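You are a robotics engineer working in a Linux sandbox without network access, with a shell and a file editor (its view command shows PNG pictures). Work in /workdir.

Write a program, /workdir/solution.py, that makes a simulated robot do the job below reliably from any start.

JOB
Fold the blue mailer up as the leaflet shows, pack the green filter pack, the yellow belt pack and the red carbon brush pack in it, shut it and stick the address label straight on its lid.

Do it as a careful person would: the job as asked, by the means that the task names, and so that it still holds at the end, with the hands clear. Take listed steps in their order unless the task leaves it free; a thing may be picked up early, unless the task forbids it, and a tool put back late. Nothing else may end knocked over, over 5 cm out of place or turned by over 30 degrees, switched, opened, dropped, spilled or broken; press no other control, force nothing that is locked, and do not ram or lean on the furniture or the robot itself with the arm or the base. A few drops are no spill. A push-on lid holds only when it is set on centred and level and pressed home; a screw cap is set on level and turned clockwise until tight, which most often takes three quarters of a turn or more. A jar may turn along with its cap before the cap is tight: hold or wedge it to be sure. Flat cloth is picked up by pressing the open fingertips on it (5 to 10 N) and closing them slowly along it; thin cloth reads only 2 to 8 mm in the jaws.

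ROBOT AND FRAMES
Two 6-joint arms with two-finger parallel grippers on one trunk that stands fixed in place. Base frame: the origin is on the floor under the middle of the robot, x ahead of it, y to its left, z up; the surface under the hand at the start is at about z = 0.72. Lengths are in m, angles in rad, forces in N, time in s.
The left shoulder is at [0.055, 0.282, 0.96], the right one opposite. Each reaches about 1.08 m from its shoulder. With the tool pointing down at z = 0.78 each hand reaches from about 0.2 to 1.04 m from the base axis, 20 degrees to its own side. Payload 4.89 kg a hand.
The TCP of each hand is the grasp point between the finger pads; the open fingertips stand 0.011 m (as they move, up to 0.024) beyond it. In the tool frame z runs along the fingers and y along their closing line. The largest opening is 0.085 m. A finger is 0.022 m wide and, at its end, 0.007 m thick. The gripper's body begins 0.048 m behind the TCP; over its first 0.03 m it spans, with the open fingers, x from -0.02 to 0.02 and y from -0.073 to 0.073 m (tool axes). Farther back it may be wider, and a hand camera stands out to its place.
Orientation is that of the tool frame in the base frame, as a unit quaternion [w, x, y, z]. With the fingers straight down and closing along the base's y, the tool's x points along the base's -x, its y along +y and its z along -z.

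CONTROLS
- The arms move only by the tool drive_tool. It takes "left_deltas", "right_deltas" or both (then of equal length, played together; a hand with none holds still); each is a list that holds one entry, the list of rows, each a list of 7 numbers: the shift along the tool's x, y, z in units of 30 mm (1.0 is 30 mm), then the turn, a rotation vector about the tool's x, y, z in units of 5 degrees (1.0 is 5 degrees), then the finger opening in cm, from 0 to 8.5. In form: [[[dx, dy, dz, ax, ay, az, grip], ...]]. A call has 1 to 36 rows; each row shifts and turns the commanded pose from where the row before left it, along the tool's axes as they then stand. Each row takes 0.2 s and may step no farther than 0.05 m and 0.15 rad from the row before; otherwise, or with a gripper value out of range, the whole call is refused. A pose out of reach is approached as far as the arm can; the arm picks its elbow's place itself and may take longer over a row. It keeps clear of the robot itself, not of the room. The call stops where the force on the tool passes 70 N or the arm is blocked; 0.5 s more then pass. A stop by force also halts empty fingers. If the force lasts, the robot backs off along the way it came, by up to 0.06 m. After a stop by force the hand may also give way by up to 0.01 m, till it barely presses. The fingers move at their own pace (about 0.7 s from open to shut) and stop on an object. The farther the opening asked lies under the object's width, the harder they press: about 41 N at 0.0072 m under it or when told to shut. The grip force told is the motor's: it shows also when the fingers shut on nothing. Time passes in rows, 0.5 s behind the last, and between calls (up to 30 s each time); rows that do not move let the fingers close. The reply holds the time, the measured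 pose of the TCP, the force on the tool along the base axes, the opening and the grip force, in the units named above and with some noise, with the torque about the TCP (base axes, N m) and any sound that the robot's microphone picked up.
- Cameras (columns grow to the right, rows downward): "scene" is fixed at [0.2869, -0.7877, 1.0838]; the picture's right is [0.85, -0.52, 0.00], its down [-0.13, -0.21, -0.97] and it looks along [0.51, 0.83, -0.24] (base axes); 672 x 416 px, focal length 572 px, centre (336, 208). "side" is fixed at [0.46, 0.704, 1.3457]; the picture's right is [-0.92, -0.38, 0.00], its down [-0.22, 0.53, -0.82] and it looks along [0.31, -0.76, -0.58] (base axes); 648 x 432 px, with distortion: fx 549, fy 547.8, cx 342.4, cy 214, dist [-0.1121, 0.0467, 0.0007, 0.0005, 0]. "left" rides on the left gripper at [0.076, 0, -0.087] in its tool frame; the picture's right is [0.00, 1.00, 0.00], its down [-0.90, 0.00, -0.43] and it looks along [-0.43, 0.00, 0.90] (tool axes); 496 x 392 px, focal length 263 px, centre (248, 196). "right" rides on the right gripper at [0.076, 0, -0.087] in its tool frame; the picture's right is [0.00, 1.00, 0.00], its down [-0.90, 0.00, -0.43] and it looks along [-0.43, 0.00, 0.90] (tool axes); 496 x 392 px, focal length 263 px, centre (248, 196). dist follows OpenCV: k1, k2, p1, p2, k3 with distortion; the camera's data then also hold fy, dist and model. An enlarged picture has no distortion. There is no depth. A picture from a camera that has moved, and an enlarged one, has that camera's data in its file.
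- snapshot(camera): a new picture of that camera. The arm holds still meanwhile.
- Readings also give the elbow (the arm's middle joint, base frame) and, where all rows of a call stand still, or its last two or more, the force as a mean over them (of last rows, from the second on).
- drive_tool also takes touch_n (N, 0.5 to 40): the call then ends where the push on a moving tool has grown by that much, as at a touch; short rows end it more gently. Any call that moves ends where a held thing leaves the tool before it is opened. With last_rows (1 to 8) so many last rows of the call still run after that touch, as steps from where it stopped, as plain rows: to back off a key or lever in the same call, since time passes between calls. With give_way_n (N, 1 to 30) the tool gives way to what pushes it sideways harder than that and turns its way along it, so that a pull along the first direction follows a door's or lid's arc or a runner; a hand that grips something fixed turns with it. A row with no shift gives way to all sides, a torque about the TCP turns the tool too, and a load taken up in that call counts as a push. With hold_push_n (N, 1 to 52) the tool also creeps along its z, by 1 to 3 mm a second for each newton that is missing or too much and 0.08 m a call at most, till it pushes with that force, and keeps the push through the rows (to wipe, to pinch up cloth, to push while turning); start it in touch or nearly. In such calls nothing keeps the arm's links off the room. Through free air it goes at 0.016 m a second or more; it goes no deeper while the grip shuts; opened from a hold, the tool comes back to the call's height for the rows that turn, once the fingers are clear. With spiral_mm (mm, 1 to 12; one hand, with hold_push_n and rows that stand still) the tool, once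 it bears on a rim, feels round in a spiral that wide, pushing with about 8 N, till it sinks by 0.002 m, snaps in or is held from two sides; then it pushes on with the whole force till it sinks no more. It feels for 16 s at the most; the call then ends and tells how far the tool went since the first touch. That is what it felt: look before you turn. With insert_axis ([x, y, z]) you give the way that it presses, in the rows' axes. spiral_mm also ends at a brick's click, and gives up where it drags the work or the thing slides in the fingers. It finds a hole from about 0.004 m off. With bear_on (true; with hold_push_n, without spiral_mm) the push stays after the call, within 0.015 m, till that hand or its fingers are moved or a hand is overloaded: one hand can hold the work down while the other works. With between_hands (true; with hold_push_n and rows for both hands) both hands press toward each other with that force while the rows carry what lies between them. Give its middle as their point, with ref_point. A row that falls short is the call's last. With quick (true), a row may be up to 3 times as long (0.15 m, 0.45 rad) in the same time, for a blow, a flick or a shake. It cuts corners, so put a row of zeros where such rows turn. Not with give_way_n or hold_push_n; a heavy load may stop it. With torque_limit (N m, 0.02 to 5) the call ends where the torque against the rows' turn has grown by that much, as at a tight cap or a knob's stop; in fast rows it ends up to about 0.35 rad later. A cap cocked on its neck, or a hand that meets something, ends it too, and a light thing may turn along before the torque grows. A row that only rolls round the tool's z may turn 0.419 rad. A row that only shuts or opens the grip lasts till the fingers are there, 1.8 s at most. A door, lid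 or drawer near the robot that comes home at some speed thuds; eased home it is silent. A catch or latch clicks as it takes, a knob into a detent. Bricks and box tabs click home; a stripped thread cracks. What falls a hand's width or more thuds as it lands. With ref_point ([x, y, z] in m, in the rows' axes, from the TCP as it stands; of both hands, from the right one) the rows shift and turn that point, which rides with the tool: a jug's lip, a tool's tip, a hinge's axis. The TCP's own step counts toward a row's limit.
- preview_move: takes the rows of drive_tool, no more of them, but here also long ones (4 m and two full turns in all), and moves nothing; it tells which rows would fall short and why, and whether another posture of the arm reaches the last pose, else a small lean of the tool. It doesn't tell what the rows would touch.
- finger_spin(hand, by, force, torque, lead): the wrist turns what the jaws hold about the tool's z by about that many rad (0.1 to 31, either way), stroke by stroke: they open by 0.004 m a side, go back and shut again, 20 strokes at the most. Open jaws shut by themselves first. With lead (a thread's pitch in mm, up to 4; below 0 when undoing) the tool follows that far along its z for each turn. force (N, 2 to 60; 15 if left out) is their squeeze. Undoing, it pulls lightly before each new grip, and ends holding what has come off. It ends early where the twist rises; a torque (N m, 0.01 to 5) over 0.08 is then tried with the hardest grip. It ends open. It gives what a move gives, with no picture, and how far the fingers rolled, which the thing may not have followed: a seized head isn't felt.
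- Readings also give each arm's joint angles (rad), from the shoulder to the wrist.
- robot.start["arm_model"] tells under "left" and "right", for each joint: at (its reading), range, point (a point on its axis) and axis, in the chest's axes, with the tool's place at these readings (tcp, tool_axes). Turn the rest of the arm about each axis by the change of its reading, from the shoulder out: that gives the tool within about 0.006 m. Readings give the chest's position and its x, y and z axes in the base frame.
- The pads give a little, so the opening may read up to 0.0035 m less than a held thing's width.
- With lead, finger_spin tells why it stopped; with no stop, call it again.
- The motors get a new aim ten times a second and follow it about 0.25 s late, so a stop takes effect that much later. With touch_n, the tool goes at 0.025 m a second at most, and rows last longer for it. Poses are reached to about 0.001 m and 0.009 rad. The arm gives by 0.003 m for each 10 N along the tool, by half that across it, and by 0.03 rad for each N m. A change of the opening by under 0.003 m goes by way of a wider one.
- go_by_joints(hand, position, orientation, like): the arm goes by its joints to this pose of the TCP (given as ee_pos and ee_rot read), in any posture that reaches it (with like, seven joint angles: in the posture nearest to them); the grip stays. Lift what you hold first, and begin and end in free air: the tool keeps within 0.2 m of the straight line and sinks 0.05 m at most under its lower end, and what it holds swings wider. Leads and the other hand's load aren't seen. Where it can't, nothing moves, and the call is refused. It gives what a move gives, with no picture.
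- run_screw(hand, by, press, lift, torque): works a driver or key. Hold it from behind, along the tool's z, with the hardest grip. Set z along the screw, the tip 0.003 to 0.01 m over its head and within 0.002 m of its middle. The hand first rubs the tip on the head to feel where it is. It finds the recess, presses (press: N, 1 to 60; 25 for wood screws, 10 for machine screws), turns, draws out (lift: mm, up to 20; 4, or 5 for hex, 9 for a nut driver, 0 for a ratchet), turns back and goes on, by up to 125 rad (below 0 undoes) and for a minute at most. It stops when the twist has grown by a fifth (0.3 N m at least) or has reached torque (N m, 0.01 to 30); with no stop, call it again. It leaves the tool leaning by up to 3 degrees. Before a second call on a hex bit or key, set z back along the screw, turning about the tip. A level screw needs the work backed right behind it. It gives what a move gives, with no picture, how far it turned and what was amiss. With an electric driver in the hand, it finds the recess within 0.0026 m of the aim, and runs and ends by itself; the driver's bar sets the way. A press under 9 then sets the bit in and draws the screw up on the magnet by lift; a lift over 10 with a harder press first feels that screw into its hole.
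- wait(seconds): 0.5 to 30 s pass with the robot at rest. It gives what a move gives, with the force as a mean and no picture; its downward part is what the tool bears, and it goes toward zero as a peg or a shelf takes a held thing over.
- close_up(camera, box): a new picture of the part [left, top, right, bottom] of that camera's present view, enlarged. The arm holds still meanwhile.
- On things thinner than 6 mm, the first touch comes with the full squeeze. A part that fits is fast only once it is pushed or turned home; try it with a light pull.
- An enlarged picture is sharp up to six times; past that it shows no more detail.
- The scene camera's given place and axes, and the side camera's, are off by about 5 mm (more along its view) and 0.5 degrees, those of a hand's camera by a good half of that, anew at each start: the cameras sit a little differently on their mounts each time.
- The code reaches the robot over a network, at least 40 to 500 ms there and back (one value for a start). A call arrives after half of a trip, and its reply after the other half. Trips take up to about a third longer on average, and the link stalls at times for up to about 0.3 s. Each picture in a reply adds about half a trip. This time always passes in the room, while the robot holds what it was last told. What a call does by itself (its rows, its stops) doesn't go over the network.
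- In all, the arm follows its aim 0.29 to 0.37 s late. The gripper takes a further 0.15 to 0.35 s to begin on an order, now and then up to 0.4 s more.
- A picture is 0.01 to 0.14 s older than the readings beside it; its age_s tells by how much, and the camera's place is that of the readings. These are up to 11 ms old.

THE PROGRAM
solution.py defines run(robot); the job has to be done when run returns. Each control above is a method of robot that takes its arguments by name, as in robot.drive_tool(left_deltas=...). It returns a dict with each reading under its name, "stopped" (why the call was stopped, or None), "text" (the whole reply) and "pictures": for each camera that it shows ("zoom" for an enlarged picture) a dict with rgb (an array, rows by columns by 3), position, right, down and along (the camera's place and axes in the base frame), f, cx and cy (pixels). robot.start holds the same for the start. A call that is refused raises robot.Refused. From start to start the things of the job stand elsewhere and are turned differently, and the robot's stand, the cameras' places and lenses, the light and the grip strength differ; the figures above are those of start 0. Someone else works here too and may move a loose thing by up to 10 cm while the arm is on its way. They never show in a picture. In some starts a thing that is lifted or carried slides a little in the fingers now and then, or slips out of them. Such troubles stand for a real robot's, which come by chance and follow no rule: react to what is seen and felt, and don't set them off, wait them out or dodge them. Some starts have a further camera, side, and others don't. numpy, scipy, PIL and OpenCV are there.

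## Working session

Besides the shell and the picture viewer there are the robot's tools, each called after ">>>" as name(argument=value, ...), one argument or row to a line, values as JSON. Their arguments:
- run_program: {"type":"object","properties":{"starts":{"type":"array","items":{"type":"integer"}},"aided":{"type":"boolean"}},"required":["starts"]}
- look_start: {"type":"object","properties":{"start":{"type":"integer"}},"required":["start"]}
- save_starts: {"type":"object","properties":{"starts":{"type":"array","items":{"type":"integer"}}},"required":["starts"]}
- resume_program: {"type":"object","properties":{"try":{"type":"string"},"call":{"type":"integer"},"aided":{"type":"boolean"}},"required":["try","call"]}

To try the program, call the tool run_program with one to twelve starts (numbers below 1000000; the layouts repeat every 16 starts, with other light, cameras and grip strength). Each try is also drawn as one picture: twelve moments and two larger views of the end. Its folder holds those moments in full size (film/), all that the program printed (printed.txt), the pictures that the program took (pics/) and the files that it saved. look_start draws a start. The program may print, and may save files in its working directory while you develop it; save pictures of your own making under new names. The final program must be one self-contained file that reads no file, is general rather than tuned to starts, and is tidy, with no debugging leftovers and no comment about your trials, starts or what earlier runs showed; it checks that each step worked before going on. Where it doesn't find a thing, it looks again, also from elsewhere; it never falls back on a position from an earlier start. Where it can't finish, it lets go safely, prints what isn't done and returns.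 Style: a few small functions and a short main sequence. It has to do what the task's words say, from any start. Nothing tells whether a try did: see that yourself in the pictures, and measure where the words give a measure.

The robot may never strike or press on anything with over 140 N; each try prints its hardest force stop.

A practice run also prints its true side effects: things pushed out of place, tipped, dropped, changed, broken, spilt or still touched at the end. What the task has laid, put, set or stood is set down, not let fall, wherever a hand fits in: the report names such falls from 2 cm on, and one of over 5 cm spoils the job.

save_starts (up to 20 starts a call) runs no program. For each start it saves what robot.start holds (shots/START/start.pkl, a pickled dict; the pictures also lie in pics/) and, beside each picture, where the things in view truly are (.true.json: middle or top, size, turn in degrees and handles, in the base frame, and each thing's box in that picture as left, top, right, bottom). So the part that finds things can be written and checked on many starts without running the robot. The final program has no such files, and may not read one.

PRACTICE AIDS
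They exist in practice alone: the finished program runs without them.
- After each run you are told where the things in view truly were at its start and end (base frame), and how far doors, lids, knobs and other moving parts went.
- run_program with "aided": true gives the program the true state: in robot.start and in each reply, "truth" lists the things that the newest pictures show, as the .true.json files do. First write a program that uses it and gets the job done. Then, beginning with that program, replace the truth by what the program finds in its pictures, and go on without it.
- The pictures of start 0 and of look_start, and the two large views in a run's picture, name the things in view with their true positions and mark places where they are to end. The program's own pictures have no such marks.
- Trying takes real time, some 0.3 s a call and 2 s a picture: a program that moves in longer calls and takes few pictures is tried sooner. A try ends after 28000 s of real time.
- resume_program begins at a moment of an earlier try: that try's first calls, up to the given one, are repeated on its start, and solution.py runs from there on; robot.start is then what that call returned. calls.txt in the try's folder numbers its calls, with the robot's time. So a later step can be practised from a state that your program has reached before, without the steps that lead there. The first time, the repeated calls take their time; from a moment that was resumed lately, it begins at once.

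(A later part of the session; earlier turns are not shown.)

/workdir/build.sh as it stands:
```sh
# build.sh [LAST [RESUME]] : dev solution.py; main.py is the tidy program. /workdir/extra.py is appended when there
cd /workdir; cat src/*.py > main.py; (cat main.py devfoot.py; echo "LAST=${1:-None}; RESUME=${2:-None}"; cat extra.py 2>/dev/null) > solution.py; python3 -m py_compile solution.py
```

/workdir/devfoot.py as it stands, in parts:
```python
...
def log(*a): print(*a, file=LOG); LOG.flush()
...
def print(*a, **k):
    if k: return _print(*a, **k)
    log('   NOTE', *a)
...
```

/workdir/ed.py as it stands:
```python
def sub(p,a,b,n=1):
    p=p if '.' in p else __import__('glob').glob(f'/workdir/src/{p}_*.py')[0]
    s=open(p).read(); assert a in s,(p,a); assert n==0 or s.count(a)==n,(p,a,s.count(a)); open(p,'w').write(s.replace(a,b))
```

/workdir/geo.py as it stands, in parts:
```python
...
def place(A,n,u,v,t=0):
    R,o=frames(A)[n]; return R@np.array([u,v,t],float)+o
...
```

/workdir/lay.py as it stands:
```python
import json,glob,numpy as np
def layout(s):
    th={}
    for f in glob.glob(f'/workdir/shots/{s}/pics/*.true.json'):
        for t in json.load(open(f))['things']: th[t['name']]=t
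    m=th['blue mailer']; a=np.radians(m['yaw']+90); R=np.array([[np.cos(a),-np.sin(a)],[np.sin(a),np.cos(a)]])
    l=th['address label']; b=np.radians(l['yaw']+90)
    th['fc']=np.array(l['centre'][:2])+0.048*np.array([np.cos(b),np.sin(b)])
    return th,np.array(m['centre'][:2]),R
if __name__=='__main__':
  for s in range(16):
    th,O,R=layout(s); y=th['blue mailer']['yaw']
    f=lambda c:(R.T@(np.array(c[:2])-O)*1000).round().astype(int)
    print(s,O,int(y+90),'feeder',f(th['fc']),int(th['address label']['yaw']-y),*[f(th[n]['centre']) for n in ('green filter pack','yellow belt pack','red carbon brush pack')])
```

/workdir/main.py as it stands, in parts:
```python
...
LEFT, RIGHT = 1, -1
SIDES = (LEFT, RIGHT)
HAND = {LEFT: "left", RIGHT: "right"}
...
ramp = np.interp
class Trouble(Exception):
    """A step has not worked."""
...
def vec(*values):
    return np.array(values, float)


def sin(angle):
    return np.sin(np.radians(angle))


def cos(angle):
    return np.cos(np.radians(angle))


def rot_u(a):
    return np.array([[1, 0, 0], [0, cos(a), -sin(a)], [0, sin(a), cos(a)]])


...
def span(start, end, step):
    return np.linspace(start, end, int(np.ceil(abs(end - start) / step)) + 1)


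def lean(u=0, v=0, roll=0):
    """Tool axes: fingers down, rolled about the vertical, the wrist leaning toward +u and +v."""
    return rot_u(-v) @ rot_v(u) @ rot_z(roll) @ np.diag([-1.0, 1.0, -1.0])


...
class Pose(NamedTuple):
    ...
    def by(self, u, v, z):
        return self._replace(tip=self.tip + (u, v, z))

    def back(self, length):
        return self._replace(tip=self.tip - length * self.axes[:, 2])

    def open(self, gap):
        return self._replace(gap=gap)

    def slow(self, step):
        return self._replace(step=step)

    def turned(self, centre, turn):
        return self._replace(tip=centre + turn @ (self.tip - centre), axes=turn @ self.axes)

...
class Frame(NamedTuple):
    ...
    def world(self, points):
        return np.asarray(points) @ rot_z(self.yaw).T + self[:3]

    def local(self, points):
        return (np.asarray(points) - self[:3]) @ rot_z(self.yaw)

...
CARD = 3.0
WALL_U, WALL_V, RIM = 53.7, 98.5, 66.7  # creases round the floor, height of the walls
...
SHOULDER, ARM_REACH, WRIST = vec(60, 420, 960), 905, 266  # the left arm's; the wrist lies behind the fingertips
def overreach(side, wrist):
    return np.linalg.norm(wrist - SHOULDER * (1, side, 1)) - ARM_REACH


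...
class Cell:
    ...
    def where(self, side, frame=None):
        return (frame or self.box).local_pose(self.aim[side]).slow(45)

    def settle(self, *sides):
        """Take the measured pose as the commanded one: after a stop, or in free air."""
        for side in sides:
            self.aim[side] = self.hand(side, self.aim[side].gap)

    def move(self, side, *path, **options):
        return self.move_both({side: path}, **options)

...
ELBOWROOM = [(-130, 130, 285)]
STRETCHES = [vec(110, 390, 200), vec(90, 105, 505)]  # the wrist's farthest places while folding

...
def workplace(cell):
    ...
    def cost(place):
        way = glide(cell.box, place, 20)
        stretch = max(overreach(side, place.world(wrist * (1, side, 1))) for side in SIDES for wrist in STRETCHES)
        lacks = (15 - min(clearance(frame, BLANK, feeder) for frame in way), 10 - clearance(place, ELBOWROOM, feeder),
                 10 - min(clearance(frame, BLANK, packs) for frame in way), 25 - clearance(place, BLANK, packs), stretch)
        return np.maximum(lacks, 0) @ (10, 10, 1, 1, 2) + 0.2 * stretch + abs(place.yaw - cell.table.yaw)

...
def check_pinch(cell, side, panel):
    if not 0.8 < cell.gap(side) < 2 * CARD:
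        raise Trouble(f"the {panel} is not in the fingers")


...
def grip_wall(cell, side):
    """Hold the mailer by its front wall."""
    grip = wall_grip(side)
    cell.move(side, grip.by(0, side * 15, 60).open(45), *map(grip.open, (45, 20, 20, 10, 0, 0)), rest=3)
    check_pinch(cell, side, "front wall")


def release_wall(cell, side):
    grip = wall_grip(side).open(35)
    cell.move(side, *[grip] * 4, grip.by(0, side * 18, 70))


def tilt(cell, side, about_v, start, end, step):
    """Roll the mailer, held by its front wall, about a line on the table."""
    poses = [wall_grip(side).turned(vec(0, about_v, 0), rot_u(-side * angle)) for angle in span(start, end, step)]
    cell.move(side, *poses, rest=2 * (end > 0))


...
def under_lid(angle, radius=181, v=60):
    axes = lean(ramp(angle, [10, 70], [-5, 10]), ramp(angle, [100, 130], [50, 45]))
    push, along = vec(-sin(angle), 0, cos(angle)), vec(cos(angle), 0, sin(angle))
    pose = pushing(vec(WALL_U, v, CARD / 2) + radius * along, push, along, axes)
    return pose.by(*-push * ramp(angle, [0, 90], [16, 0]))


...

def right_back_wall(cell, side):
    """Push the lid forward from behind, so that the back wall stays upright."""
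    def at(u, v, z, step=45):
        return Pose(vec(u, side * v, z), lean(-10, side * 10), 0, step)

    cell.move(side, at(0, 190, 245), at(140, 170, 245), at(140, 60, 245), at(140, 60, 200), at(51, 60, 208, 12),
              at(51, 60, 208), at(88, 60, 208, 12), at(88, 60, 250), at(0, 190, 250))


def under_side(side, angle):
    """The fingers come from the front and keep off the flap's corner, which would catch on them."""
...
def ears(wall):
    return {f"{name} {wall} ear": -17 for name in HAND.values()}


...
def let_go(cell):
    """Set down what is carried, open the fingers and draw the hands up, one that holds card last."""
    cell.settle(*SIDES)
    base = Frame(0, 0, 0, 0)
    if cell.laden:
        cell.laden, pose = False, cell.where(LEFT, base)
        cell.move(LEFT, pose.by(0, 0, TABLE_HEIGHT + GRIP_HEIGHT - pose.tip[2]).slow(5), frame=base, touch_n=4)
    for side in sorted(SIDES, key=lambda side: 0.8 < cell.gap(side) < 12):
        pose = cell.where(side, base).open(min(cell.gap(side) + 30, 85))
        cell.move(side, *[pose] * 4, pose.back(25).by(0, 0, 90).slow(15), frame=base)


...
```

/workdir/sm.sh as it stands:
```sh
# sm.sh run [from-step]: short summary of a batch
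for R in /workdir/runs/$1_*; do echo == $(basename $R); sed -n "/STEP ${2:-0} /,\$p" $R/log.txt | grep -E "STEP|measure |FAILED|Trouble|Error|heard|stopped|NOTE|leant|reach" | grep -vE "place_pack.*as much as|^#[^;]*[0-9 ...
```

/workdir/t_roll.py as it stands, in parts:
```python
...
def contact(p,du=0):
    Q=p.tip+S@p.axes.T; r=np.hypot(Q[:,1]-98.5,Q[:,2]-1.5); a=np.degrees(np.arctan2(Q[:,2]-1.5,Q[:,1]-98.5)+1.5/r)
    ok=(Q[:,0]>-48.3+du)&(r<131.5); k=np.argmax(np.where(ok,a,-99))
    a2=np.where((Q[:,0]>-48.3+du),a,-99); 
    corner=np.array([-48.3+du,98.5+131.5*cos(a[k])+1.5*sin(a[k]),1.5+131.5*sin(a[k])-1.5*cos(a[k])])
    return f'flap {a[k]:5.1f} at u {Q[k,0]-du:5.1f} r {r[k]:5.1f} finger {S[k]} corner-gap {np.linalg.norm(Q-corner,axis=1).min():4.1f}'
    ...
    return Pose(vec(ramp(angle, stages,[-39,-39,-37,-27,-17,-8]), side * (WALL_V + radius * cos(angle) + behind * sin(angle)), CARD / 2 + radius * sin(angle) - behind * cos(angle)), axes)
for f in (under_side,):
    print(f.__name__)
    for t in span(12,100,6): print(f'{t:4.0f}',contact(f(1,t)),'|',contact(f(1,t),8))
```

```bash
cd /workdir; W=150 ./sm.sh 073 | grep -vE "^S[0-9]+ 0\.[789][0-9] moved \[ ?-?[0-4]\.[0-9]? +-?[0-4]\.[0-9]? ?\]|heard: click, click$"
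```

```text
== 073_start24
S0S1 0.93 moved [ 5.8 12.3] -1.2 ERR [ 1.2 -1. ] -0.2 | 
S3#49 t=106 attempt>raise_lid:778 L[239.6 114.2 24.3] F[ 0.5 -0.6 -0.3] g0.0 left hand out of reach, approached as far as the arm can: row 4 (row 4: joi
#50 t=107 attempt>raise_lid:778 L[239.8 109.5 25. ] F[ 0.6 -0.4 0.5] g0.0 left hand out of reach, approached as far as the arm can: row 1 (row 1: join
#51 t=108 attempt>raise_lid:778 L[238.7 101.1 23.4] F[ 0.3 0.2 -0.5] g0.0 left hand out of reach, approached as far as the arm can: row 2 (row 2: join
#52 t=109 attempt>raise_lid:778 L[239.2 97. 24.8] F[ 0.4 -1.1 -0.4] g0.0 left hand out of reach, approached as far as the arm can: row 1 (row 1: joint
#53 t=110 attempt>raise_lid:778 L[238.9 93.4 24.5] F[ 0.3 0.4 -0.3] g0.0 left hand out of reach, approached as far as the arm can: row 1 (row 1: joint
#54 t=112 attempt>raise_lid:778 L[238.6 92.2 24.5] F[ 0.6 0.3 -0.8] g0.0 left hand out of reach, approached as far as the arm can: row 1 (row 1: joint
#55 t=113 attempt>raise_lid:778 L[238.3 88.5 24.6] F[-0.6 0.1 0.4] g0.0 left hand out of reach, approached as far as the arm can: row 1 (row 1: joint 
#56 t=114 attempt>raise_lid:778 L[237.8 86.3 24.3] F[0.2 0.4 0.3] g0.0 left hand out of reach, approached as far as the arm can: row 1 (row 1: joint 3
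#57 t=115 attempt>raise_lid:778 L[237.5 83. 24.4] F[-0.7 -0. 0. ] g0.0 left hand out of reach, approached as far as the arm can: row 1 (row 1: joint 3
#58 t=116 attempt>raise_lid:778 L[237.7 82.6 24.2] F[-0.2 0.1 -0.2] g0.0 left hand out of reach, approached as far as the arm can: row 1 (row 1: joint
#59 t=117 attempt>raise_lid:778 L[237.3 78.7 24.3] F[ 0.9 -0.3 0.1] g0.0 left hand out of reach, approached as far as the arm can: row 1 (row 1: joint
#60 t=118 attempt>raise_lid:778 L[237.7 76.9 24.4] F[-0.4 -0.6 -0.8] g0.0 left hand out of reach, approached as far as the arm can: row 1 (row 1: join
 NOTE Trouble: a move was stopped again and again
 0.88 moved [-3. -6.9] 0.6 ERR [-0.1 -1.2] 0.2 F=87/86 B=-0/-1 | 
#73 t=154 attempt>raise_lid:778 L[240. 74.7 26.5] F[0.4 0.8 0.4] g0.2 left hand out of reach, approached as far as the arm can: row 8 (row 8: joint 3 
#74 t=156 attempt>raise_lid:778 L[239.5 72.7 25.5] F[ 0. -0.1 0.3] g0.2 left hand out of reach, approached as far as the arm can: row 1 (row 1: joint 
#78 t=168 attempt>raise_lid:782 L[239.2 69.3 25.1] F[-0.9 -0.1 0.2] g0.2 R[ -9.2 -17.8 5.4] F[-3.1 -1.9 18. ] g82.4 left hand out of reach, approached
#79 t=169 attempt>raise_lid:782 L[238.9 68.2 28.2] F[-0.4 -0. -0.2] g0.2 R[ -9.2 -17.8 5.4] F[-3.7 -1.9 17.5] g82.4 left hand out of reach, approached
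#80 t=170 attempt>raise_lid:782 L[230.6 63.5 49.8] F[-0.7 -0.5 0.9] g0.2 R[ -9.2 -17.8 5.5] F[-3.9 -1.9 17.5] g82.4 left hand out of reach, approached
#82 t=176 attempt>raise_lid:783 L[212. 57.1 91.8] F[-0.1 -0. 0.5] g0.2 R[ -9. -17.8 5.4] F[-4.4 -1.9 18.6] g82.4 left hand out of reach, approached as
 0.86 moved [-2.6 -4.3] -3.1 ERR [ 0.6 -0.8] 0.0 F=87/86 B=-0/-0 | 
 NOTE Trouble: the back crease stands at -0 degrees
 0.87 moved [-0. 0.2] -0.0 ERR [ 0.6 -1.1] 0.1 F=87/86 B=-0/-0 | 
#102 t=213 attempt>raise_lid:775 L[229.7 137.2 115.1] F[ 0.6 -0.1 0.1] g0.0 left hand out of reach, approached as far as the arm can: row 9 (row 9: jo
#105 t=223 attempt>raise_lid:778 L[231.8 126. 75.7] F[0.3 0.3 0.1] g0.0 left hand out of reach, approached as far as the arm can: row 2 (row 2: joint 
#106 t=224 attempt>raise_lid:778 L[232.4 123.5 67. ] F[0.4 0.5 0. ] g0.0 left hand out of reach, approached as far as the arm can: row 1 (row 1: joint
#107 t=225 attempt>raise_lid:778 L[233.5 121.3 56.2] F[ 0.9 0.1 -0.8] g0.0 left hand out of reach, approached as far as the arm can: row 1 (row 1: joi
#108 t=226 attempt>raise_lid:778 L[233.8 120.4 51.8] F[-0.3 -0.3 0.2] g0.0 left hand out of reach, approached as far as the arm can: row 1 (row 1: joi
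#109 t=227 attempt>raise_lid:778 L[233.9 118.3 49.3] F[-0.2 0.6 1.1] g0.0 left hand out of reach, approached as far as the arm can: row 1 (row 1: join
#110 t=228 attempt>raise_lid:778 L[233.6 116.9 46. ] F[-0.2 -0.3 -0.4] g0.0 left hand out of reach, approached as far as the arm can: row 1 (row 1: jo
#111 t=229 attempt>raise_lid:778 L[233.6 114.6 42.8] F[ 0.6 -0.1 -0.3] g0.0 left hand out of reach, approached as far as the arm can: row 1 (row 1: jo
#112 t=230 attempt>raise_lid:778 L[233.9 113.9 40.7] F[-0.4 0.6 0. ] g0.0 left hand out of reach, approached as far as the arm can: row 1 (row 1: join
#113 t=232 attempt>raise_lid:778 L[233.7 113.3 39.9] F[-0.3 0.3 -0.7] g0.0 left hand out of reach, approached as far as the arm can: row 1 (row 1: joi
#114 t=233 attempt>raise_lid:778 L[234.2 112.5 38.4] F[ 0.7 -0.9 -0.2] g0.0 left hand out of reach, approached as far as the arm can: row 1 (row 1: jo
#115 t=234 attempt>raise_lid:778 L[233.6 111.2 36.6] F[-0.1 0.1 0.5] g0.0 left hand out of reach, approached as far as the arm can: row 1 (row 1: join
#116 t=235 attempt>raise_lid:778 L[233.5 111.1 34.9] F[ 0.5 -0.3 -0.4] g0.0 left hand out of reach, approached as far as the arm can: row 1 (row 1: jo
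 NOTE Trouble: a move was stopped again and again
 0.86 moved [-0.5 -7.4] 0.9 ERR [ 0.6 -1.7] -0.2 F=87/86 B=-0/-0 | 
FAILED Traceback (most recent call last):
 if not any(attempt(cell, step, expected) for _ in range(TRIES)): raise Trouble('gave up')
<run_path>.Trouble: gave up
== 073_start25
S0S1 0.92 moved [9.8 2.4] -3.2 ERR [1.2 0.6] 0.1 | 
 0.92 moved [7. 0.7] -2.3 ERR [1. 0.5] -0.1 | 
 NOTE Trouble: the right outer crease stands at 50 degrees
 0.80 moved [ 0.2 -0.4] 0.0 ERR [-1.3 0.8] -0.4 F=89/88 B=84/83 RO=50/50 RT=85/50 RI=67/63 | 
 NOTE Trouble: the side wall does not fold flat
 0.79 moved [0.9 1.6] 0.4 ERR [-0.3 0.2] -0.4 F=88/88 B=86/85 RO=50/51 RT=89/35 RI=90/63 | 
 0.78 moved [ 1.4 -0. ] 0.0 ERR [0.3 0.3] 0.0 F=89/88 B=86/85 RO=40/41 RT=89/26 RI=90/82 | RWg=4
 NOTE Trouble: the right outer crease stands at 40 degrees
 0.78 moved [ 0. -0.1] 0.0 ERR [0.3 0.4] 0.0 F=89/88 B=86/85 RO=40/41 RT=83/26 RI=23/82 | RWg=4
FAILED Traceback (most recent call last):
 if not any(attempt(cell, step, expected) for _ in range(TRIES)): raise Trouble('gave up')
<run_path>.Trouble: gave up
== 073_start26
S0S1 0.93 moved [8.3 5.1] -4.6 ERR [0.9 0.9] -0.1 | 
 0.92 moved [6.2 2. ] -2.7 ERR [1.2 0.6] 0.0 | 
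 0.86 moved [-0.7 -0.5] -0.2 ERR [-0.3 0.2] 0.1 F=91/90 B=85/84 RO=87/90 RT=52/89 RI=91/90 | 
 0.89 moved [ 0.2 -1.2] 0.2 ERR [-0.5 1.4] -0.0 F=90/90 B=91/90 LO=89/90 LT=90/93 LI=90/-99 | 
S15S16S17== 073_start28
S0S1 0.91 moved [13.8 4.8] -3.0 ERR [ 0.7 -0.3] -0.4 | 
 0.90 moved [8.8 1.2] -2.3 ERR [ 1.1 -0.3] 0.1 | 
 0.89 moved [-0.4 0.4] 0.3 ERR [ 0. -0.5] -0.3 F=90/90 B=86/86 RO=88/90 RT=42/90 RI=91/90 | 
S8#151 t=389 lock_side>roll_side:860 L[-91.3 206.4 102.1] F[-0.4 0.5 0.5] g0.0 left hand out of reach, approached as far as the arm can: row 5 (row 5: t
#153 t=393 lock_side>roll_side:862 L[-91. 206.2 101.8] F[-0.1 -0.2 -0.5] g0.0 left hand out of reach, approached as far as the arm can: row 1 (row 1: 
#154 t=394 lock_side>roll_side:862 L[-91. 206.2 101.8] F[0.2 0.5 0. ] g0.0 left hand out of reach, approached as far as the arm can: row 1 (row 1: the
#155 t=396 lock_side>roll_side:862 L[-91. 206.2 101.8] F[ 0.1 -0.2 -0.5] g0.0 left hand out of reach, approached as far as the arm can: row 1 (row 1: 
#156 t=397 lock_side>roll_side:862 L[-91. 206.2 101.8] F[-0.4 0.7 0.7] g0.0 left hand out of reach, approached as far as the arm can: row 1 (row 1: th
#157 t=398 lock_side>roll_side:862 L[-91. 206.2 101.8] F[-0.1 -0.3 -0.2] g0.0 left hand out of reach, approached as far as the arm can: row 1 (row 1: 
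#158 t=399 lock_side>roll_side:862 L[-91. 206.2 101.8] F[-0.3 -0.3 0.1] g0.0 left hand out of reach, approached as far as the arm can: row 1 (row 1: t
#159 t=400 lock_side>roll_side:862 L[-91. 206.2 101.8] F[ 0.3 -0.3 -0.3] g0.0 left hand out of reach, approached as far as the arm can: row 1 (row 1: 
#160 t=401 lock_side>roll_side:862 L[-91. 206.2 101.8] F[-0.1 -0.7 -0.3] g0.0 left hand out of reach, approached as far as the arm can: row 1 (row 1: 
#161 t=403 lock_side>roll_side:862 L[-91. 206.2 101.8] F[-0.5 -0.3 0. ] g0.0 left hand out of reach, approached as far as the arm can: row 1 (row 1: t
#162 t=404 lock_side>roll_side:862 L[-91. 206.2 101.8] F[-0.7 0.1 0.3] g0.0 left hand out of reach, approached as far as the arm can: row 1 (row 1: th
#163 t=405 lock_side>roll_side:862 L[-91. 206.2 101.8] F[-0.6 0.2 -0.3] g0.0 left hand out of reach, approached as far as the arm can: row 1 (row 1: t
#164 t=406 lock_side>roll_side:862 L[-91. 206.2 101.8] F[-0.4 0. -0.2] g0.0 left hand out of reach, approached as far as the arm can: row 1 (row 1: th
 NOTE Trouble: a move was stopped again and again
#165 t=409 attempt>let_go:1292 L[-96.7 206.7 138.3] F[0.7 1.5 0.1] g30.1 left hand out of reach, approached as far as the arm can: row 7 (row 7: the a
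#166 t=410 attempt>let_go:1292 L[-96.5 206.8 138.1] F[ 0.4 0. -0.4] g30.1 left hand out of reach, approached as far as the arm can: row 1 (row 1: the 
#167 t=411 attempt>let_go:1292 L[-96.5 206.8 138.1] F[0.6 0.1 0.1] g30.1 left hand out of reach, approached as far as the arm can: row 1 (row 1: the a
#168 t=412 attempt>let_go:1292 L[-96.5 206.8 138.1] F[ 0.2 0.1 -0.6] g30.1 left hand out of reach, approached as far as the arm can: row 1 (row 1: the
#169 t=414 attempt>let_go:1292 L[-96.5 206.8 138.1] F[ 0.6 -0.1 0.4] g30.1 left hand out of reach, approached as far as the arm can: row 1 (row 1: the
#170 t=415 attempt>let_go:1292 L[-96.5 206.8 138.2] F[-0.5 -0.1 0.1] g30.1 left hand out of reach, approached as far as the arm can: row 1 (row 1: the
#171 t=416 attempt>let_go:1292 L[-96.5 206.8 138.1] F[ 0.3 0.8 -0.2] g30.1 left hand out of reach, approached as far as the arm can: row 1 (row 1: the
#172 t=417 attempt>let_go:1292 L[-96.5 206.8 138.1] F[-0.2 -0.2 -0.4] g30.1 left hand out of reach, approached as far as the arm can: row 1 (row 1: th
#173 t=418 attempt>let_go:1292 L[-96.5 206.8 138.1] F[-1. -0.4 0.1] g30.1 left hand out of reach, approached as far as the arm can: row 1 (row 1: the 
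#174 t=420 attempt>let_go:1292 L[-96.5 206.8 138.2] F[ 0. -0.4 0.3] g30.1 left hand out of reach, approached as far as the arm can: row 1 (row 1: the 
#175 t=421 attempt>let_go:1292 L[-96.5 206.8 138.1] F[-0.8 0.4 0.3] g30.1 left hand out of reach, approached as far as the arm can: row 1 (row 1: the 
#176 t=422 attempt>let_go:1292 L[-96.5 206.8 138.1] F[-0.3 -0.8 -0.5] g30.1 left hand out of reach, approached as far as the arm can: row 1 (row 1: th
#177 t=424 lock_side>grip_wall:730 R[-53. -51.7 35.7] F[ 0. -0.6 -0.4] g44.5 right hand out of reach, approached as far as the arm can: row 4 (row 4: 
#180 t=436 lock_side>roll_side:860 L[-89.3 206.6 100.9] F[ 0.3 0.2 -0.1] g0.2 left hand out of reach, approached as far as the arm can: row 5 (row 5: 
#182 t=440 lock_side>roll_side:862 L[-89.3 206.8 100.9] F[ 0.4 0.6 -0.7] g0.2 left hand out of reach, approached as far as the arm can: row 1 (row 1: 
#183 t=441 lock_side>roll_side:862 L[-89.3 206.7 100.9] F[-0.2 0.1 -0.1] g0.2 left hand out of reach, approached as far as the arm can: row 1 (row 1: 
#184 t=442 lock_side>roll_side:862 L[-89.3 206.7 100.9] F[ 0.6 -0.2 0. ] g0.2 left hand out of reach, approached as far as the arm can: row 1 (row 1: 
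#185 t=443 lock_side>roll_side:862 L[-89.3 206.8 100.9] F[ 0.9 -0.7 -0.3] g0.2 left hand out of reach, approached as far as the arm can: row 1 (row 1:
#186 t=444 lock_side>roll_side:862 L[-89.3 206.7 100.9] F[-1.1 -0.7 -0.5] g0.2 left hand out of reach, approached as far as the arm can: row 1 (row 1:
#187 t=445 lock_side>roll_side:862 L[-89.3 206.8 100.9] F[-1. 0.2 0.1] g0.2 left hand out of reach, approached as far as the arm can: row 1 (row 1: th
#188 t=447 lock_side>roll_side:862 L[-89.3 206.7 100.9] F[ 0. 0. -0.2] g0.2 left hand out of reach, approached as far as the arm can: row 1 (row 1: th
#189 t=448 lock_side>roll_side:862 L[-89.3 206.8 100.9] F[-0.3 -0. -0.4] g0.2 left hand out of reach, approached as far as the arm can: row 1 (row 1: 
#190 t=449 lock_side>roll_side:862 L[-89.3 206.7 100.9] F[ 0.2 -0. -0.5] g0.2 left hand out of reach, approached as far as the arm can: row 1 (row 1: 
#191 t=450 lock_side>roll_side:862 L[-89.3 206.8 100.9] F[-0.2 -0.4 0.3] g0.2 left hand out of reach, approached as far as the arm can: row 1 (row 1: 
#192 t=451 lock_side>roll_side:862 L[-89.3 206.7 100.9] F[ 0.2 -0.1 0.2] g0.2 left hand out of reach, approached as far as the arm can: row 1 (row 1: 
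#193 t=452 lock_side>roll_side:862 L[-89.3 206.7 100.9] F[-0.7 -0.2 0.5] g0.2 left hand out of reach, approached as far as the arm can: row 1 (row 1: 
 NOTE Trouble: a move was stopped again and again
#194 t=456 attempt>let_go:1292 L[-95.3 206.5 139.7] F[ 0.2 0.5 -0.1] g30.3 left hand out of reach, approached as far as the arm can: row 8 (row 8: the
#195 t=457 attempt>let_go:1292 L[-95.3 206.7 139.5] F[ 0.3 -0.1 -0.3] g30.3 left hand out of reach, approached as far as the arm can: row 1 (row 1: th
#196 t=458 attempt>let_go:1292 L[-95.3 206.6 139.6] F[-0.7 -0.3 0.6] g30.3 left hand out of reach, approached as far as the arm can: row 1 (row 1: the
#197 t=459 attempt>let_go:1292 L[-95.3 206.6 139.6] F[-0.8 -0.1 0.7] g30.3 left hand out of reach, approached as far as the arm can: row 1 (row 1: the
#198 t=460 attempt>let_go:1292 L[-95.3 206.6 139.6] F[ 0.6 0.6 -0.3] g30.3 left hand out of reach, approached as far as the arm can: row 1 (row 1: the
#199 t=461 attempt>let_go:1292 L[-95.3 206.6 139.6] F[-0.6 -0.6 -0.2] g30.3 left hand out of reach, approached as far as the arm can: row 1 (row 1: th
#200 t=463 attempt>let_go:1292 L[-95.3 206.6 139.6] F[-0.1 -1.1 0.5] g30.3 left hand out of reach, approached as far as the arm can: row 1 (row 1: the
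#201 t=464 attempt>let_go:1292 L[-95.3 206.7 139.6] F[-0.2 -1.7 -0.7] g30.3 left hand out of reach, approached as far as the arm can: row 1 (row 1: th
#202 t=465 attempt>let_go:1292 L[-95.3 206.6 139.6] F[-0.1 -0.2 0.2] g30.3 left hand out of reach, approached as far as the arm can: row 1 (row 1: the
#203 t=466 attempt>let_go:1292 L[-95.3 206.6 139.6] F[ 1. -0.5 -0.2] g30.3 left hand out of reach, approached as far as the arm can: row 1 (row 1: the
#204 t=467 attempt>let_go:1292 L[-95.3 206.6 139.6] F[ 1. 0.1 -0.3] g30.3 left hand out of reach, approached as far as the arm can: row 1 (row 1: the 
#205 t=468 attempt>let_go:1292 L[-95.3 206.6 139.6] F[ 0.3 -0.7 -0.6] g30.3 left hand out of reach, approached as far as the arm can: row 1 (row 1: th
#208 t=481 lock_side>roll_side:860 L[-90.2 207.4 101.8] F[ 0.2 -0. 0.4] g0.2 left hand out of reach, approached as far as the arm can: row 5 (row 5: t
#210 t=485 lock_side>roll_side:862 L[-90. 208. 101.6] F[-0.4 0.8 -0.4] g0.2 left hand out of reach, approached as far as the arm can: row 1 (row 1: th
#211 t=486 lock_side>roll_side:862 L[-90. 208. 101.6] F[-0.8 -0.5 0. ] g0.2 left hand out of reach, approached as far as the arm can: row 1 (row 1: th
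#212 t=487 lock_side>roll_side:862 L[-90. 208. 101.6] F[ 0.1 -0.1 -0.4] g0.2 left hand out of reach, approached as far as the arm can: row 1 (row 1: t
#213 t=488 lock_side>roll_side:862 L[-90. 208. 101.6] F[-0.2 -0.4 0.1] g0.2 left hand out of reach, approached as far as the arm can: row 1 (row 1: th
#214 t=490 lock_side>roll_side:862 L[-90. 208. 101.6] F[ 0.3 -0.1 -0.3] g0.2 left hand out of reach, approached as far as the arm can: row 1 (row 1: t
#215 t=491 lock_side>roll_side:862 L[-90. 208. 101.6] F[0.6 0.1 0. ] g0.2 left hand out of reach, approached as far as the arm can: row 1 (row 1: the 
#216 t=492 lock_side>roll_side:862 L[-90. 208. 101.6] F[ 0.9 -0.1 -0.3] g0.2 left hand out of reach, approached as far as the arm can: row 1 (row 1: t
#217 t=493 lock_side>roll_side:862 L[-90. 208. 101.6] F[-0.6 0.4 0.6] g0.2 left hand out of reach, approached as far as the arm can: row 1 (row 1: the
#218 t=494 lock_side>roll_side:862 L[-90. 208. 101.6] F[ 0.3 0.9 -0.2] g0.2 left hand out of reach, approached as far as the arm can: row 1 (row 1: th
#219 t=495 lock_side>roll_side:862 L[-90. 208. 101.6] F[ 0.3 -0.4 -0.2] g0.2 left hand out of reach, approached as far as the arm can: row 1 (row 1: t
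#220 t=497 lock_side>roll_side:862 L[-90. 208. 101.6] F[ 0. -0.3 -0.2] g0.2 left hand out of reach, approached as far as the arm can: row 1 (row 1: th
#221 t=498 lock_side>roll_side:862 L[-90. 208. 101.6] F[-0.1 -0.3 0.5] g0.2 left hand out of reach, approached as far as the arm can: row 1 (row 1: th
 NOTE Trouble: a move was stopped again and again
#222 t=501 attempt>let_go:1292 L[-96.5 207.7 136.9] F[ 1. -0.7 -0.4] g29.9 left hand out of reach, approached as far as the arm can: row 7 (row 7: the
#223 t=502 attempt>let_go:1292 L[-96.5 207.9 136.9] F[ 0.2 -0. 0.2] g29.9 left hand out of reach, approached as far as the arm can: row 1 (row 1: the 
#224 t=503 attempt>let_go:1292 L[-96.5 207.9 136.9] F[ 0.5 -0.5 -0.9] g29.9 left hand out of reach, approached as far as the arm can: row 1 (row 1: th
#225 t=504 attempt>let_go:1292 L[-96.5 207.9 136.9] F[ 0.3 -0.5 0.6] g29.9 left hand out of reach, approached as far as the arm can: row 1 (row 1: the
#226 t=505 attempt>let_go:1292 L[-96.5 207.9 136.9] F[0.4 0.2 1. ] g29.9 left hand out of reach, approached as far as the arm can: row 1 (row 1: the a
#227 t=506 attempt>let_go:1292 L[-96.5 207.9 136.9] F[0.2 1.5 0.7] g29.9 left hand out of reach, approached as far as the arm can: row 1 (row 1: the a
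#228 t=508 attempt>let_go:1292 L[-96.5 207.9 136.9] F[-0.4 0.2 0.2] g29.9 left hand out of reach, approached as far as the arm can: row 1 (row 1: the 
#229 t=509 attempt>let_go:1292 L[-96.5 207.9 136.9] F[ 0.9 -0.8 0.1] g29.9 left hand out of reach, approached as far as the arm can: row 1 (row 1: the
#230 t=510 attempt>let_go:1292 L[-96.5 207.9 136.9] F[-0.6 -0.7 0.1] g29.9 left hand out of reach, approached as far as the arm can: row 1 (row 1: the
#231 t=511 attempt>let_go:1292 L[-96.5 207.9 136.9] F[-0.3 -0.5 0.5] g29.9 left hand out of reach, approached as far as the arm can: row 1 (row 1: the
#232 t=512 attempt>let_go:1292 L[-96.5 207.9 136.9] F[-0.8 0.3 -0.2] g29.9 left hand out of reach, approached as far as the arm can: row 1 (row 1: the
#233 t=514 attempt>let_go:1292 L[-96.5 207.9 136.9] F[0.3 0.4 0.8] g29.9 left hand out of reach, approached as far as the arm can: row 1 (row 1: the a
FAILED Traceback (most recent call last):
 if not any(attempt(cell, step, expected) for _ in range(TRIES)): raise Trouble('gave up')
<run_path>.Trouble: gave up
```

```bash
cd /workdir && cat > sm.sh <<'EOF'
# sm.sh run [from-step]: short summary of a batch; ALL=1 also shows plain measure lines
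for R in /workdir/runs/$1_*; do echo == $(basename $R); sed -n "/STEP ${2:-0} /,\$p" $R/log.txt | grep -E "STEP|measure |FAILED|Trouble|Error|heard|stopped|NOTE|leant|reach" | grep -vE "(place_pack|press_lid).*as much as|^#[^;]*[0-9] stopped in row [0-9]+ \(\w+ hand\): the held thing left the tool;[^;]*$|heard: click, click$|gave up" | sed -E 's/^STEP ([0-9]+) .*/S\1/; s/   measure / /; s/ z 7[12][0-9.]+//; s/ +/ /g; s/hand out of reach, approached as far as the arm can/OOR/' | awk -v all=$ALL '/^S[0-9]/{s=$0; next} /^ 0\.[789][0-9] moved \[ ?-?[0-6]\.[0-9]? +-?[0-6]\.[0-9]? ?\]/&&!all&&!bad{next} /^#/{if($3==last)next; last=$3} /NOTE/{bad=1} /^ 0\./{bad=0} {print s, $0}' | cut -c1-${W:-190}; grep STEP $R/log.txt | tail -1; done
EOF
sed -n '/STEP 7 /,$p' runs/073_start25/log.txt | grep -v "look_round\|measure>" | cut -c1-170 | head -44; grep -m2 "out of reach" runs/073_start28/log.txt; grep -m1 "out of reach" runs/073_start24/log.txt; cat kin.py
```

```text
STEP 7 lock the right wall (call 124)
#125 t=308 lock_side>grip_wall:730 L[-54.   49.6  32.8] F[-0.6  0.2  0. ] g2.7
#126 t=314 lock_side>right_back_wall:833 R[  -0.5 -190.5  250.5] F[-0.4  0.7 -0.6] g0.0
#127 t=316 lock_side>roll_side:860 R[ -96.4 -210.3   94.8] F[ 0.6 -0.9  0.3] g0.0
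#128 t=319 roll_side>tilt:742 L[-54.1  57.2  41. ] F[-0.2 -0.   0.6] g2.7
#129 t=321 lock_side>roll_side:862 R[ -39.3 -209.    14.2] F[-0.2  0.2  0.6] g0.0
#130 t=323 roll_side>tilt:742 L[-52.7  49.9  33.2] F[ 0.2 -0.6  1.1] g3.0
#131 t=328 lock_side>roll_side:864 R[ -8.3 -88.3 113. ] F[-0.5 -1.8  0.2] g0.0
#132 t=332 lock_side>roll_side:866 R[ -6.2 -78.3  68.1] F[-0.2  1.3  2.1] g50.2
#133 t=338 lock_side>pinch_side:880 L[-53.5  47.9  33.3] F[ 0.6 -7.5 -1.3] g3.1 R[ -6.7 -93.6  36. ] F[-0.   6.6  0.1] g17.0
#134 t=342 lock_side>pinch_side:883 R[ -6.4 -95.4  36.5] F[-0.3  5.4  0.5] g9.7
#135 t=344 lock_side>pinch_side:887 R[ -6.2 -95.2  35.4] F[-7.5  3.1 29.6] g9.7
#136 t=346 lock_side>pinch_side:888 R[ -6.6 -88.8  80.8] F[ 0.5 -1.6 -0.6] g25.2
#137 t=348 lock_side>seat_side:895 R[ -6.2 -94.5  80. ] F[-0.1  0.2 -0.6] g0.0
#138 t=351 lock_side>seat_side:897 R[ -5.9 -94.8  67.1] F[-4.9  0.7 25.2] g0.0
#139 t=353 lock_side>seat_side:898 R[ -16.7 -135.2  134.4] F[-0.5  0.4  0.5] g0.0
#140 t=355 lock_side>release_wall:736 L[-53.1  67.2 102.6] F[ 1.1 -0.6  0.2] g34.7
   measure 0.85 moved [0.9 0.7] 0.1 z 720.0 ERR [-1.1  0.4] -0.3 F=89/88 B=84/83 RO=50/50 RT=68/50 RI=68/63 | 
   NOTE Trouble: the right outer crease stands at 50 degrees
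#148 t=371 attempt>let_go:1292 L[-42.1 189.9 370.3] F[-0.9 -0.3  0.3] g85.0
#149 t=375 attempt>let_go:1292 R[ -42.3 -191.9  369.3] F[ 0.9 -0.5 -0.5] g84.9
   measure 0.80 moved [ 0.2 -0.4] 0.0 z 720.0 ERR [-1.3  0.8] -0.4 F=89/88 B=84/83 RO=50/50 RT=85/50 RI=67/63 | 
#157 t=392 lock_side>grip_wall:730 L[-53.3  50.5  33.9] F[ 0.2 -0.1 -0.3] g2.6
#158 t=399 lock_side>right_back_wall:833 R[   2.2 -188.8  251.3] F[-0.5 -0.5  0. ] g0.0
#159 t=405 lock_side>regain_side:873 L[-53.8  53.1  33.5] F[-2.6  8.5  1.6] g3.2 R[ -4.7 -79.5  53.3] F[ 1.8 -8.1  7.4] g59.2
#160 t=411 lock_side>pinch_side:880 R[ -5.3 -96.5  40.9] F[ 0.3 -2.3 10. ] g35.1
#161 t=419 lock_side>pinch_side:883 R[ -5.3 -97.3  40.7] F[ 0.6 -1.1  6.9] g35.1
#162 t=423 lock_side>pinch_side:883 R[ -5.4 -97.1  40.6] F[-0.1 -1.6  7.2] g35.1
#163 t=426 lock_side>pinch_side:883 R[ -5.4 -97.2  40.5] F[ 0.4 -1.1  5.3] g35.1
#164 t=430 lock_side>pinch_side:883 R[ -5.6 -97.1  40.4] F[ 0.1 -1.7  6.5] g35.1
#165 t=433 lock_side>pinch_side:883 R[ -5.6 -97.3  40.3] F[ 1.6 -1.3  6.5] g35.1
#166 t=437 lock_side>pinch_side:883 R[ -5.6 -96.6  40.2] F[ 0.8 -1.9  6.2] g35.1
   NOTE Trouble: the side wall does not fold flat
#167 t=441 attempt>let_go:1292 R[ -9.1 -98.5 150.7] F[0.1 0.6 0.1] g65.1
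#168 t=444 attempt>let_go:1292 L[-53.9  57.6 147.4] F[-0.3 -0.1  0.1] g33.0
   measure 0.79 moved [0.9 1.6] 0.4 z 720.0 ERR [-0.3  0.2] -0.4 F=88/88 B=86/85 RO=50/51 RT=89/35 RI=90/63 | 
#176 t=464 lock_side>grip_wall:730 L[-52.6  50.1  30.5] F[-1.   0.6  0.3] g2.9
#177 t=470 lock_side>right_back_wall:833 R[   0.3 -190.1  249.1] F[-0.2 -0.8 -0.2] g0.1
#178 t=476 lock_side>regain_side:873 L[-52.8  52.6  30.4] F[-0.8  6.1 -0.3] g2.9 R[ -6.6 -77.4  49.6] F[ 1.1 -5.7  1.8] g52.4
#179 t=482 lock_side>pinch_side:880 L[-52.9  47.4  30.2] F[ 1.6 -9.8  0.6] g3.2 R[ -6.4 -88.7  42.9] F[-3.1 14.7 15. ] g28.6
#180 t=486 lock_side>pinch_side:883 R[ -7.1 -95.2  34.3] F[0.  3.5 0.2] g9.0
#181 t=488 lock_side>pinch_side:887 R[ -6.9 -95.   33.9] F[-6.6 -1.1 26.9] g9.0
#182 t=490 lock_side>pinch_side:888 R[ -6.9 -87.8  80.1] F[-0.9 -0.2  0.3] g25.2
#183 t=492 lock_side>seat_side:895 R[ -6.8 -93.9  79.8] F[0.7 0.6 1.1] g0.0
#151 t=389 lock_side>roll_side:860 L[-91.3 206.4 102.1] F[-0.4  0.5  0.5] g0.0 left hand out of reach, approached as far as the arm can: row 5 (row 5: the arm would meet the other arm; shor
#153 t=393 lock_side>roll_side:862 L[-91.  206.2 101.8] F[-0.1 -0.2 -0.5] g0.0 left hand out of reach, approached as far as the arm can: row 1 (row 1: the arm would meet the other arm; shor
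#49 t=106 attempt>raise_lid:778 L[239.6 114.2  24.3] F[ 0.5 -0.6 -0.3] g0.0 left hand out of reach, approached as far as the arm can: row 4 (row 4: joint 3 at its end (1 is at the should
import numpy as np, pickle
from scipy.spatial.transform import Rotation as Rot
from scipy.optimize import least_squares
AM=pickle.load(open('/workdir/shots/0/start.pkl','rb'))['arm_model']
J=[0,1,3,4,5,6]
def fk(h,q,full=False):
    m=AM[h]; R=np.eye(3); t=np.zeros(3); pts=[]
    for k,j in enumerate(J):
        a=np.array(m['axis'][j]); a/=np.linalg.norm(a); p=np.array(m['point'][j])
        pts.append(R@p+t+[0,0,.96])
        Rj=Rot.from_rotvec(a*(q[k]-m['at'][j])).as_matrix()
        t=R@(p-Rj@p)+t; R=R@Rj
    P=R@np.array(m['tcp'])+t+[0,0,.96]; Rt=R@np.array(m['tool_axes']).T
    return (P,Rt,pts) if full else (P,Rt)
def ik(h,P,R,q0=None):
    m=AM[h]; q0=np.array([m['at'][j] for j in J]) if q0 is None else q0
    lo=[m['range'][j][0] for j in J]; hi=[m['range'][j][1] for j in J]
    def f(q):
        p,r=fk(h,q); return np.r_[p-P,0.3*Rot.from_matrix(r@R.T).as_rotvec()]
    s=least_squares(f,np.clip(q0,np.array(lo)+1e-4,np.array(hi)-1e-4),bounds=(lo,hi)); return s.x,np.linalg.norm(s.fun)
```

```bash
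cd /workdir && python3 - <<'EOF'
from ed import sub
s=open('src/f_fold.py').read()
a=s.index('def right_back_wall'); 
new='''def behind_lid(side, u, v=60, z=208, step=45):
    return Pose(vec(u, side * v, z), lean(-10, side * 10), 0, step)


def push_lid(cell, side):
    """Push the lid forward from behind, so that the back wall stands upright."""
    at = partial(behind_lid, side)
    cell.move(side, at(0, 190, 245), at(140, 170, 245), at(140, z=245), at(140, z=200), at(51, step=12), rest=1)


def leave_lid(cell, side):
    at = partial(behind_lid, side)
    cell.move(side, at(88, step=12), at(88, z=250), at(0, 190, 250))


FROM_OUTSIDE = {"u": [-3, -3, -4, -5, -6, -8], "radius": [120, 119, 117, 114, 112, 110], "behind": [10, 10, 10, 10, 9, 8],
                "forward": [-8] * 6, "outward": [47, 49, 48, 37, 24, 5], "roll": [0] * 6}
FROM_FRONT = {"u": [-39, -39, -37, -27, -17, -8], "radius": [110, 102, 96, 103, 110, 110], "behind": [10, 11, 12, 11, 10, 8],
              "forward": [-45, -45, -45, -36, -21, -8], "outward": [0, 18, 44, 40, 25, 5], "roll": [0, -12, -20, -20, -14, 0]}


def under_side(side, angle, way):
    """The ways keep the fingers off the flap's corner, which would catch on them."""
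    u, radius, behind, forward, outward, roll = (ramp(angle, [12, 30, 50, 65, 80, 100], values) for values in way.values())
    return Pose(vec(u, side * (WALL_V + radius * cos(angle) + behind * sin(angle)),
                    CARD / 2 + radius * sin(angle) - behind * cos(angle)), lean(forward, side * outward, side * roll))


def over_side(side, angle):
    """The inner finger turns the inner wall down while the outer finger comes to lie outside."""
    axes, gap = lean(-8, side * ramp(angle, [110, 150], [5, 0])), ramp(angle, [110, 165], [0, 50])
    touch = vec(-6, side * (93 + 47 * cos(angle) + 2 * sin(angle)), 65.2 + 47 * sin(angle) - 2 * cos(angle))
    return Pose(touch + side * axes[:, 1] * (gap / 2 + 6.5), axes, gap)


def beside_wall(side, angle, outward=45, gap=85):
    """The outer fingertip behind the outer wall, which stands at this angle."""
    axes = lean(-8, side * outward)
    touch = vec(-6, side * (WALL_V + 45 * cos(angle) + 3 * sin(angle)), CARD / 2 + 45 * sin(angle) - 3 * cos(angle))
    return Pose(touch - side * axes[:, 1] * gap / 2, axes, gap, 10)


def astride(side, gap, height=35):
    return Pose(vec(-6, side * (101.5 - gap / 2), height), lean(-8), gap)


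def roll_side(cell, side):
    """Tilt the mailer to get a finger under the side flap, raise it and roll it over the ears."""
    by_feeder = side * cell.box.local(cell.label[:3])[1] > 0
    raising = [under_side(side, angle, FROM_FRONT if by_feeder else FROM_OUTSIDE) for angle in span(12, 100, 5)]
    under = raising[0]
    cell.move(side, under.by(-55, 0, 80) if by_feeder else under.back(90))
    tilt(cell, -side, -side * WALL_V, 0, 9.5, 2)
    cell.move(side, under.by(-45, 0, 0) if by_feeder else under.back(45), under.slow(10), rest=1)
    tilt(cell, -side, -side * WALL_V, 9.5, 0, 2)
    cell.move(side, *raising)
    check_pinch(cell, -side, "front wall")
    cell.move(side, *[over_side(side, angle) for angle in span(110, 180, 5)], rest=2)


def regain_side(cell, side, outer, bend):
    """Bring a side flap upright that was partly or wholly rolled and has sprung open."""
    if bend < 80:
        rolling = [over_side(side, angle) for angle in span(90 + bend, 180, 5)]
        raising = [rolling[0].turned(vec(0, side * WALL_V, 0), rot_u(side * (angle - 90))).slow(10)
                   for angle in span(outer - 12, 90, 5)]
    else:
        rolling = [beside_wall(side, 90, 45 * share, 50 + 35 * share) for share in span(1, 0, 0.1)]
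        raising = [beside_wall(side, angle) for angle in span(max(outer - 15, 22), 90, 6)]
    cell.move(side, raising[0].back(70).slow(45), *raising, *rolling, rest=1)


def pinch_side(cell, side):
    """Pinch the double wall flat. Rocking the hand outward lifts the tabs over the floor."""
    shut = astride(side, 11).open(0)
    for most in (6, 10, 10, 12, 12, 12):
        rocking = [shut.turned(shut.tip, rot_u(-side * most * share)) for share in (0.3, 0.6, 1, 1, 1, 0.6, 0.3, 0)]
        cell.move(side, *[shut] * 3, *rocking, rest=2)
        if cell.gap(side) < 11:
            break
    if not 2 * CARD < cell.gap(side) < 11:
        raise Trouble("the side wall does not fold flat")


def seat_side(cell, side):
    above = Pose(vec(-6, side * 94.5, 80), lean(-8))
    cell.move(side, above, rest=3)
    cell.settle(side)
    cell.move(side, above.by(0, 0, -6), above.by(0, 0, -25).slow(3), rest=2)
    cell.move(side, above, above.by(-10, side * 40, 55))


def lock_side(cell, side):
    """Fold a side wall over the ears and press its tabs home."""
    outer, top, inner = (cell.angles.get(HAND[side] + part, 0) for part in (" outer", " top", " inner"))
    first = cell.angles.get(HAND[-side] + " outer", 0) < 75
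    grip_wall(cell, -side)
    if cell.angles["back"] < 87:
        push_lid(cell, side)
        leave_lid(cell, side)
    if outer > 25 and top + inner > 20:
        regain_side(cell, side, outer, top + inner)
    else:
        roll_side(cell, side)
    cell.move(side, astride(side, 50).slow(7), *[astride(side, gap) for gap in (45, 40, 35, 30, 25, 21, 18, 15, 12) for _ in range(2)])
    if first:  # the back wall still sags, and its ear would keep the tabs out of their slots
        release_wall(cell, -side)
        push_lid(cell, -side)
    pinch_side(cell, side)
    cell.move(side, cell.where(side).by(0, 0, -13).slow(3), rest=2)
    cell.move(side, *[astride(side, gap, 32) for gap in (14, 14, 14, 20, 25)], astride(side, 25, 80))
    seat_side(cell, side)
    (leave_lid if first else release_wall)(cell, -side)
'''
open('src/f_fold.py','w').write(s[:a]+new)
sub('f','lean(ramp(angle, [10, 70], [-5, 10]), ramp(angle, [100, 130], [50, 45]))','lean(ramp(angle, [16, 35, 70], [-13, -8, 10]), ramp(angle, [100, 130], [50, 45]))')
sub('e','''STRETCHES = [vec(110, 390, 200), vec(90, 105, 505)]  # the wrist's farthest places while folding''','''STRETCHES = [(LEFT, (185, 262, 190)), (LEFT, (90, 105, 505)), (RIGHT, (90, -105, 505)),
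             (LEFT, (110, 390, 200)), (RIGHT, (110, -390, 200))]  # the wrists' farthest places while folding''')
sub('e','max(overreach(side, place.world(wrist * (1, side, 1))) for side in SIDES for wrist in STRETCHES)','max(overreach(side, place.world(wrist)) for side, wrist in STRETCHES)')
sub('z','''        cell.move(side, *[pose] * 4, pose.back(25).by(0, 0, 90).slow(15), frame=base)''','''        with suppress(Trouble):
            cell.move(side, *[pose] * 4, pose.back(25).by(0, 0, 90).slow(15), frame=base)''')
sub('t_roll.py','for f in (under_side,):','for f in (lambda s,t:under_side(s,t,FROM_OUTSIDE),):')
sub('t_roll.py',",'|',contact(f(1,t),8))",")")
EOF
./build.sh; python3 t_roll.py; python3 - <<'EOF'
exec(open('/workdir/main.py').read())
np.set_printoptions(precision=0,suppress=True)
for a in (16,25,35,50,70,94): p=under_lid(a,v=60); print(a,p.tip,p.back(WRIST).tip)
EOF
for r in 069_start23 057_start2 069_start18; do ls runs/$r/printed.txt; done; python3 -c "
import lay
for s in (7,8,9,12): print(s,lay.layout(s)[0]['blue mailer']['centre'])"
```

```text
<lambda>
  12 flap  17.3 at u -10.9 r 131.5 finger [  5. -12. -21.] corner-gap 26.4
  18 flap  22.2 at u -10.6 r 131.5 finger [  5. -12. -19.] corner-gap 27.7
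  24 flap  27.2 at u -11.4 r 131.5 finger [  6.  -12.  -17.5] corner-gap 28.9
  30 flap  32.3 at u  -7.1 r 131.5 finger [  2.  -12.  -15.5] corner-gap 29.9
  35 flap  37.6 at u  -2.3 r 131.5 finger [ -3. -12. -14.] corner-gap 30.3
  41 flap  43.0 at u -15.4 r 123.2 finger [ 11. -12.  -7.] corner-gap 30.6
  47 flap  48.6 at u -15.7 r 123.8 finger [ 11. -12.  -7.] corner-gap 30.8
  53 flap  54.2 at u -16.1 r 123.6 finger [ 11. -12.  -7.] corner-gap 30.5
  59 flap  60.0 at u -16.5 r 122.7 finger [ 11. -12.  -7.] corner-gap 29.6
  65 flap  65.8 at u -16.9 r 121.8 finger [ 11. -12.  -7.] corner-gap 28.7
  71 flap  71.8 at u -17.2 r 121.2 finger [ 11. -12.  -7.] corner-gap 28.0
  77 flap  77.8 at u -17.6 r 120.5 finger [ 11. -12.  -7.] corner-gap 27.3
  82 flap  83.8 at u -18.1 r 119.9 finger [ 11. -12.  -7.] corner-gap 26.6
  88 flap  89.8 at u -18.7 r 119.4 finger [ 11. -12.  -7.] corner-gap 25.9
  94 flap  95.8 at u -19.3 r 118.9 finger [ 11. -12.  -7.] corner-gap 25.1
 100 flap 101.8 at u -19.9 r 118.3 finger [ 11. -12.  -7.] corner-gap 24.4
16 [243.  60.  25.] [183. 259. 192.]
25 [235.  60.  54.] [186. 260. 222.]
35 [220.  60.  83.] [183. 262. 253.]
50 [188.  60. 121.] [186. 264. 292.]
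70 [130.  60. 156.] [177. 261. 325.]
94 [ 54.  60. 182.] [100. 261. 351.]
runs/069_start23/printed.txt
runs/057_start2/printed.txt
runs/069_start18/printed.txt
7 [0.695, 0.059, 0.721]
8 [0.763, 0.055, 0.721]
9 [0.727, -0.053, 0.721]
12 [0.576, -0.161, 0.721]
```

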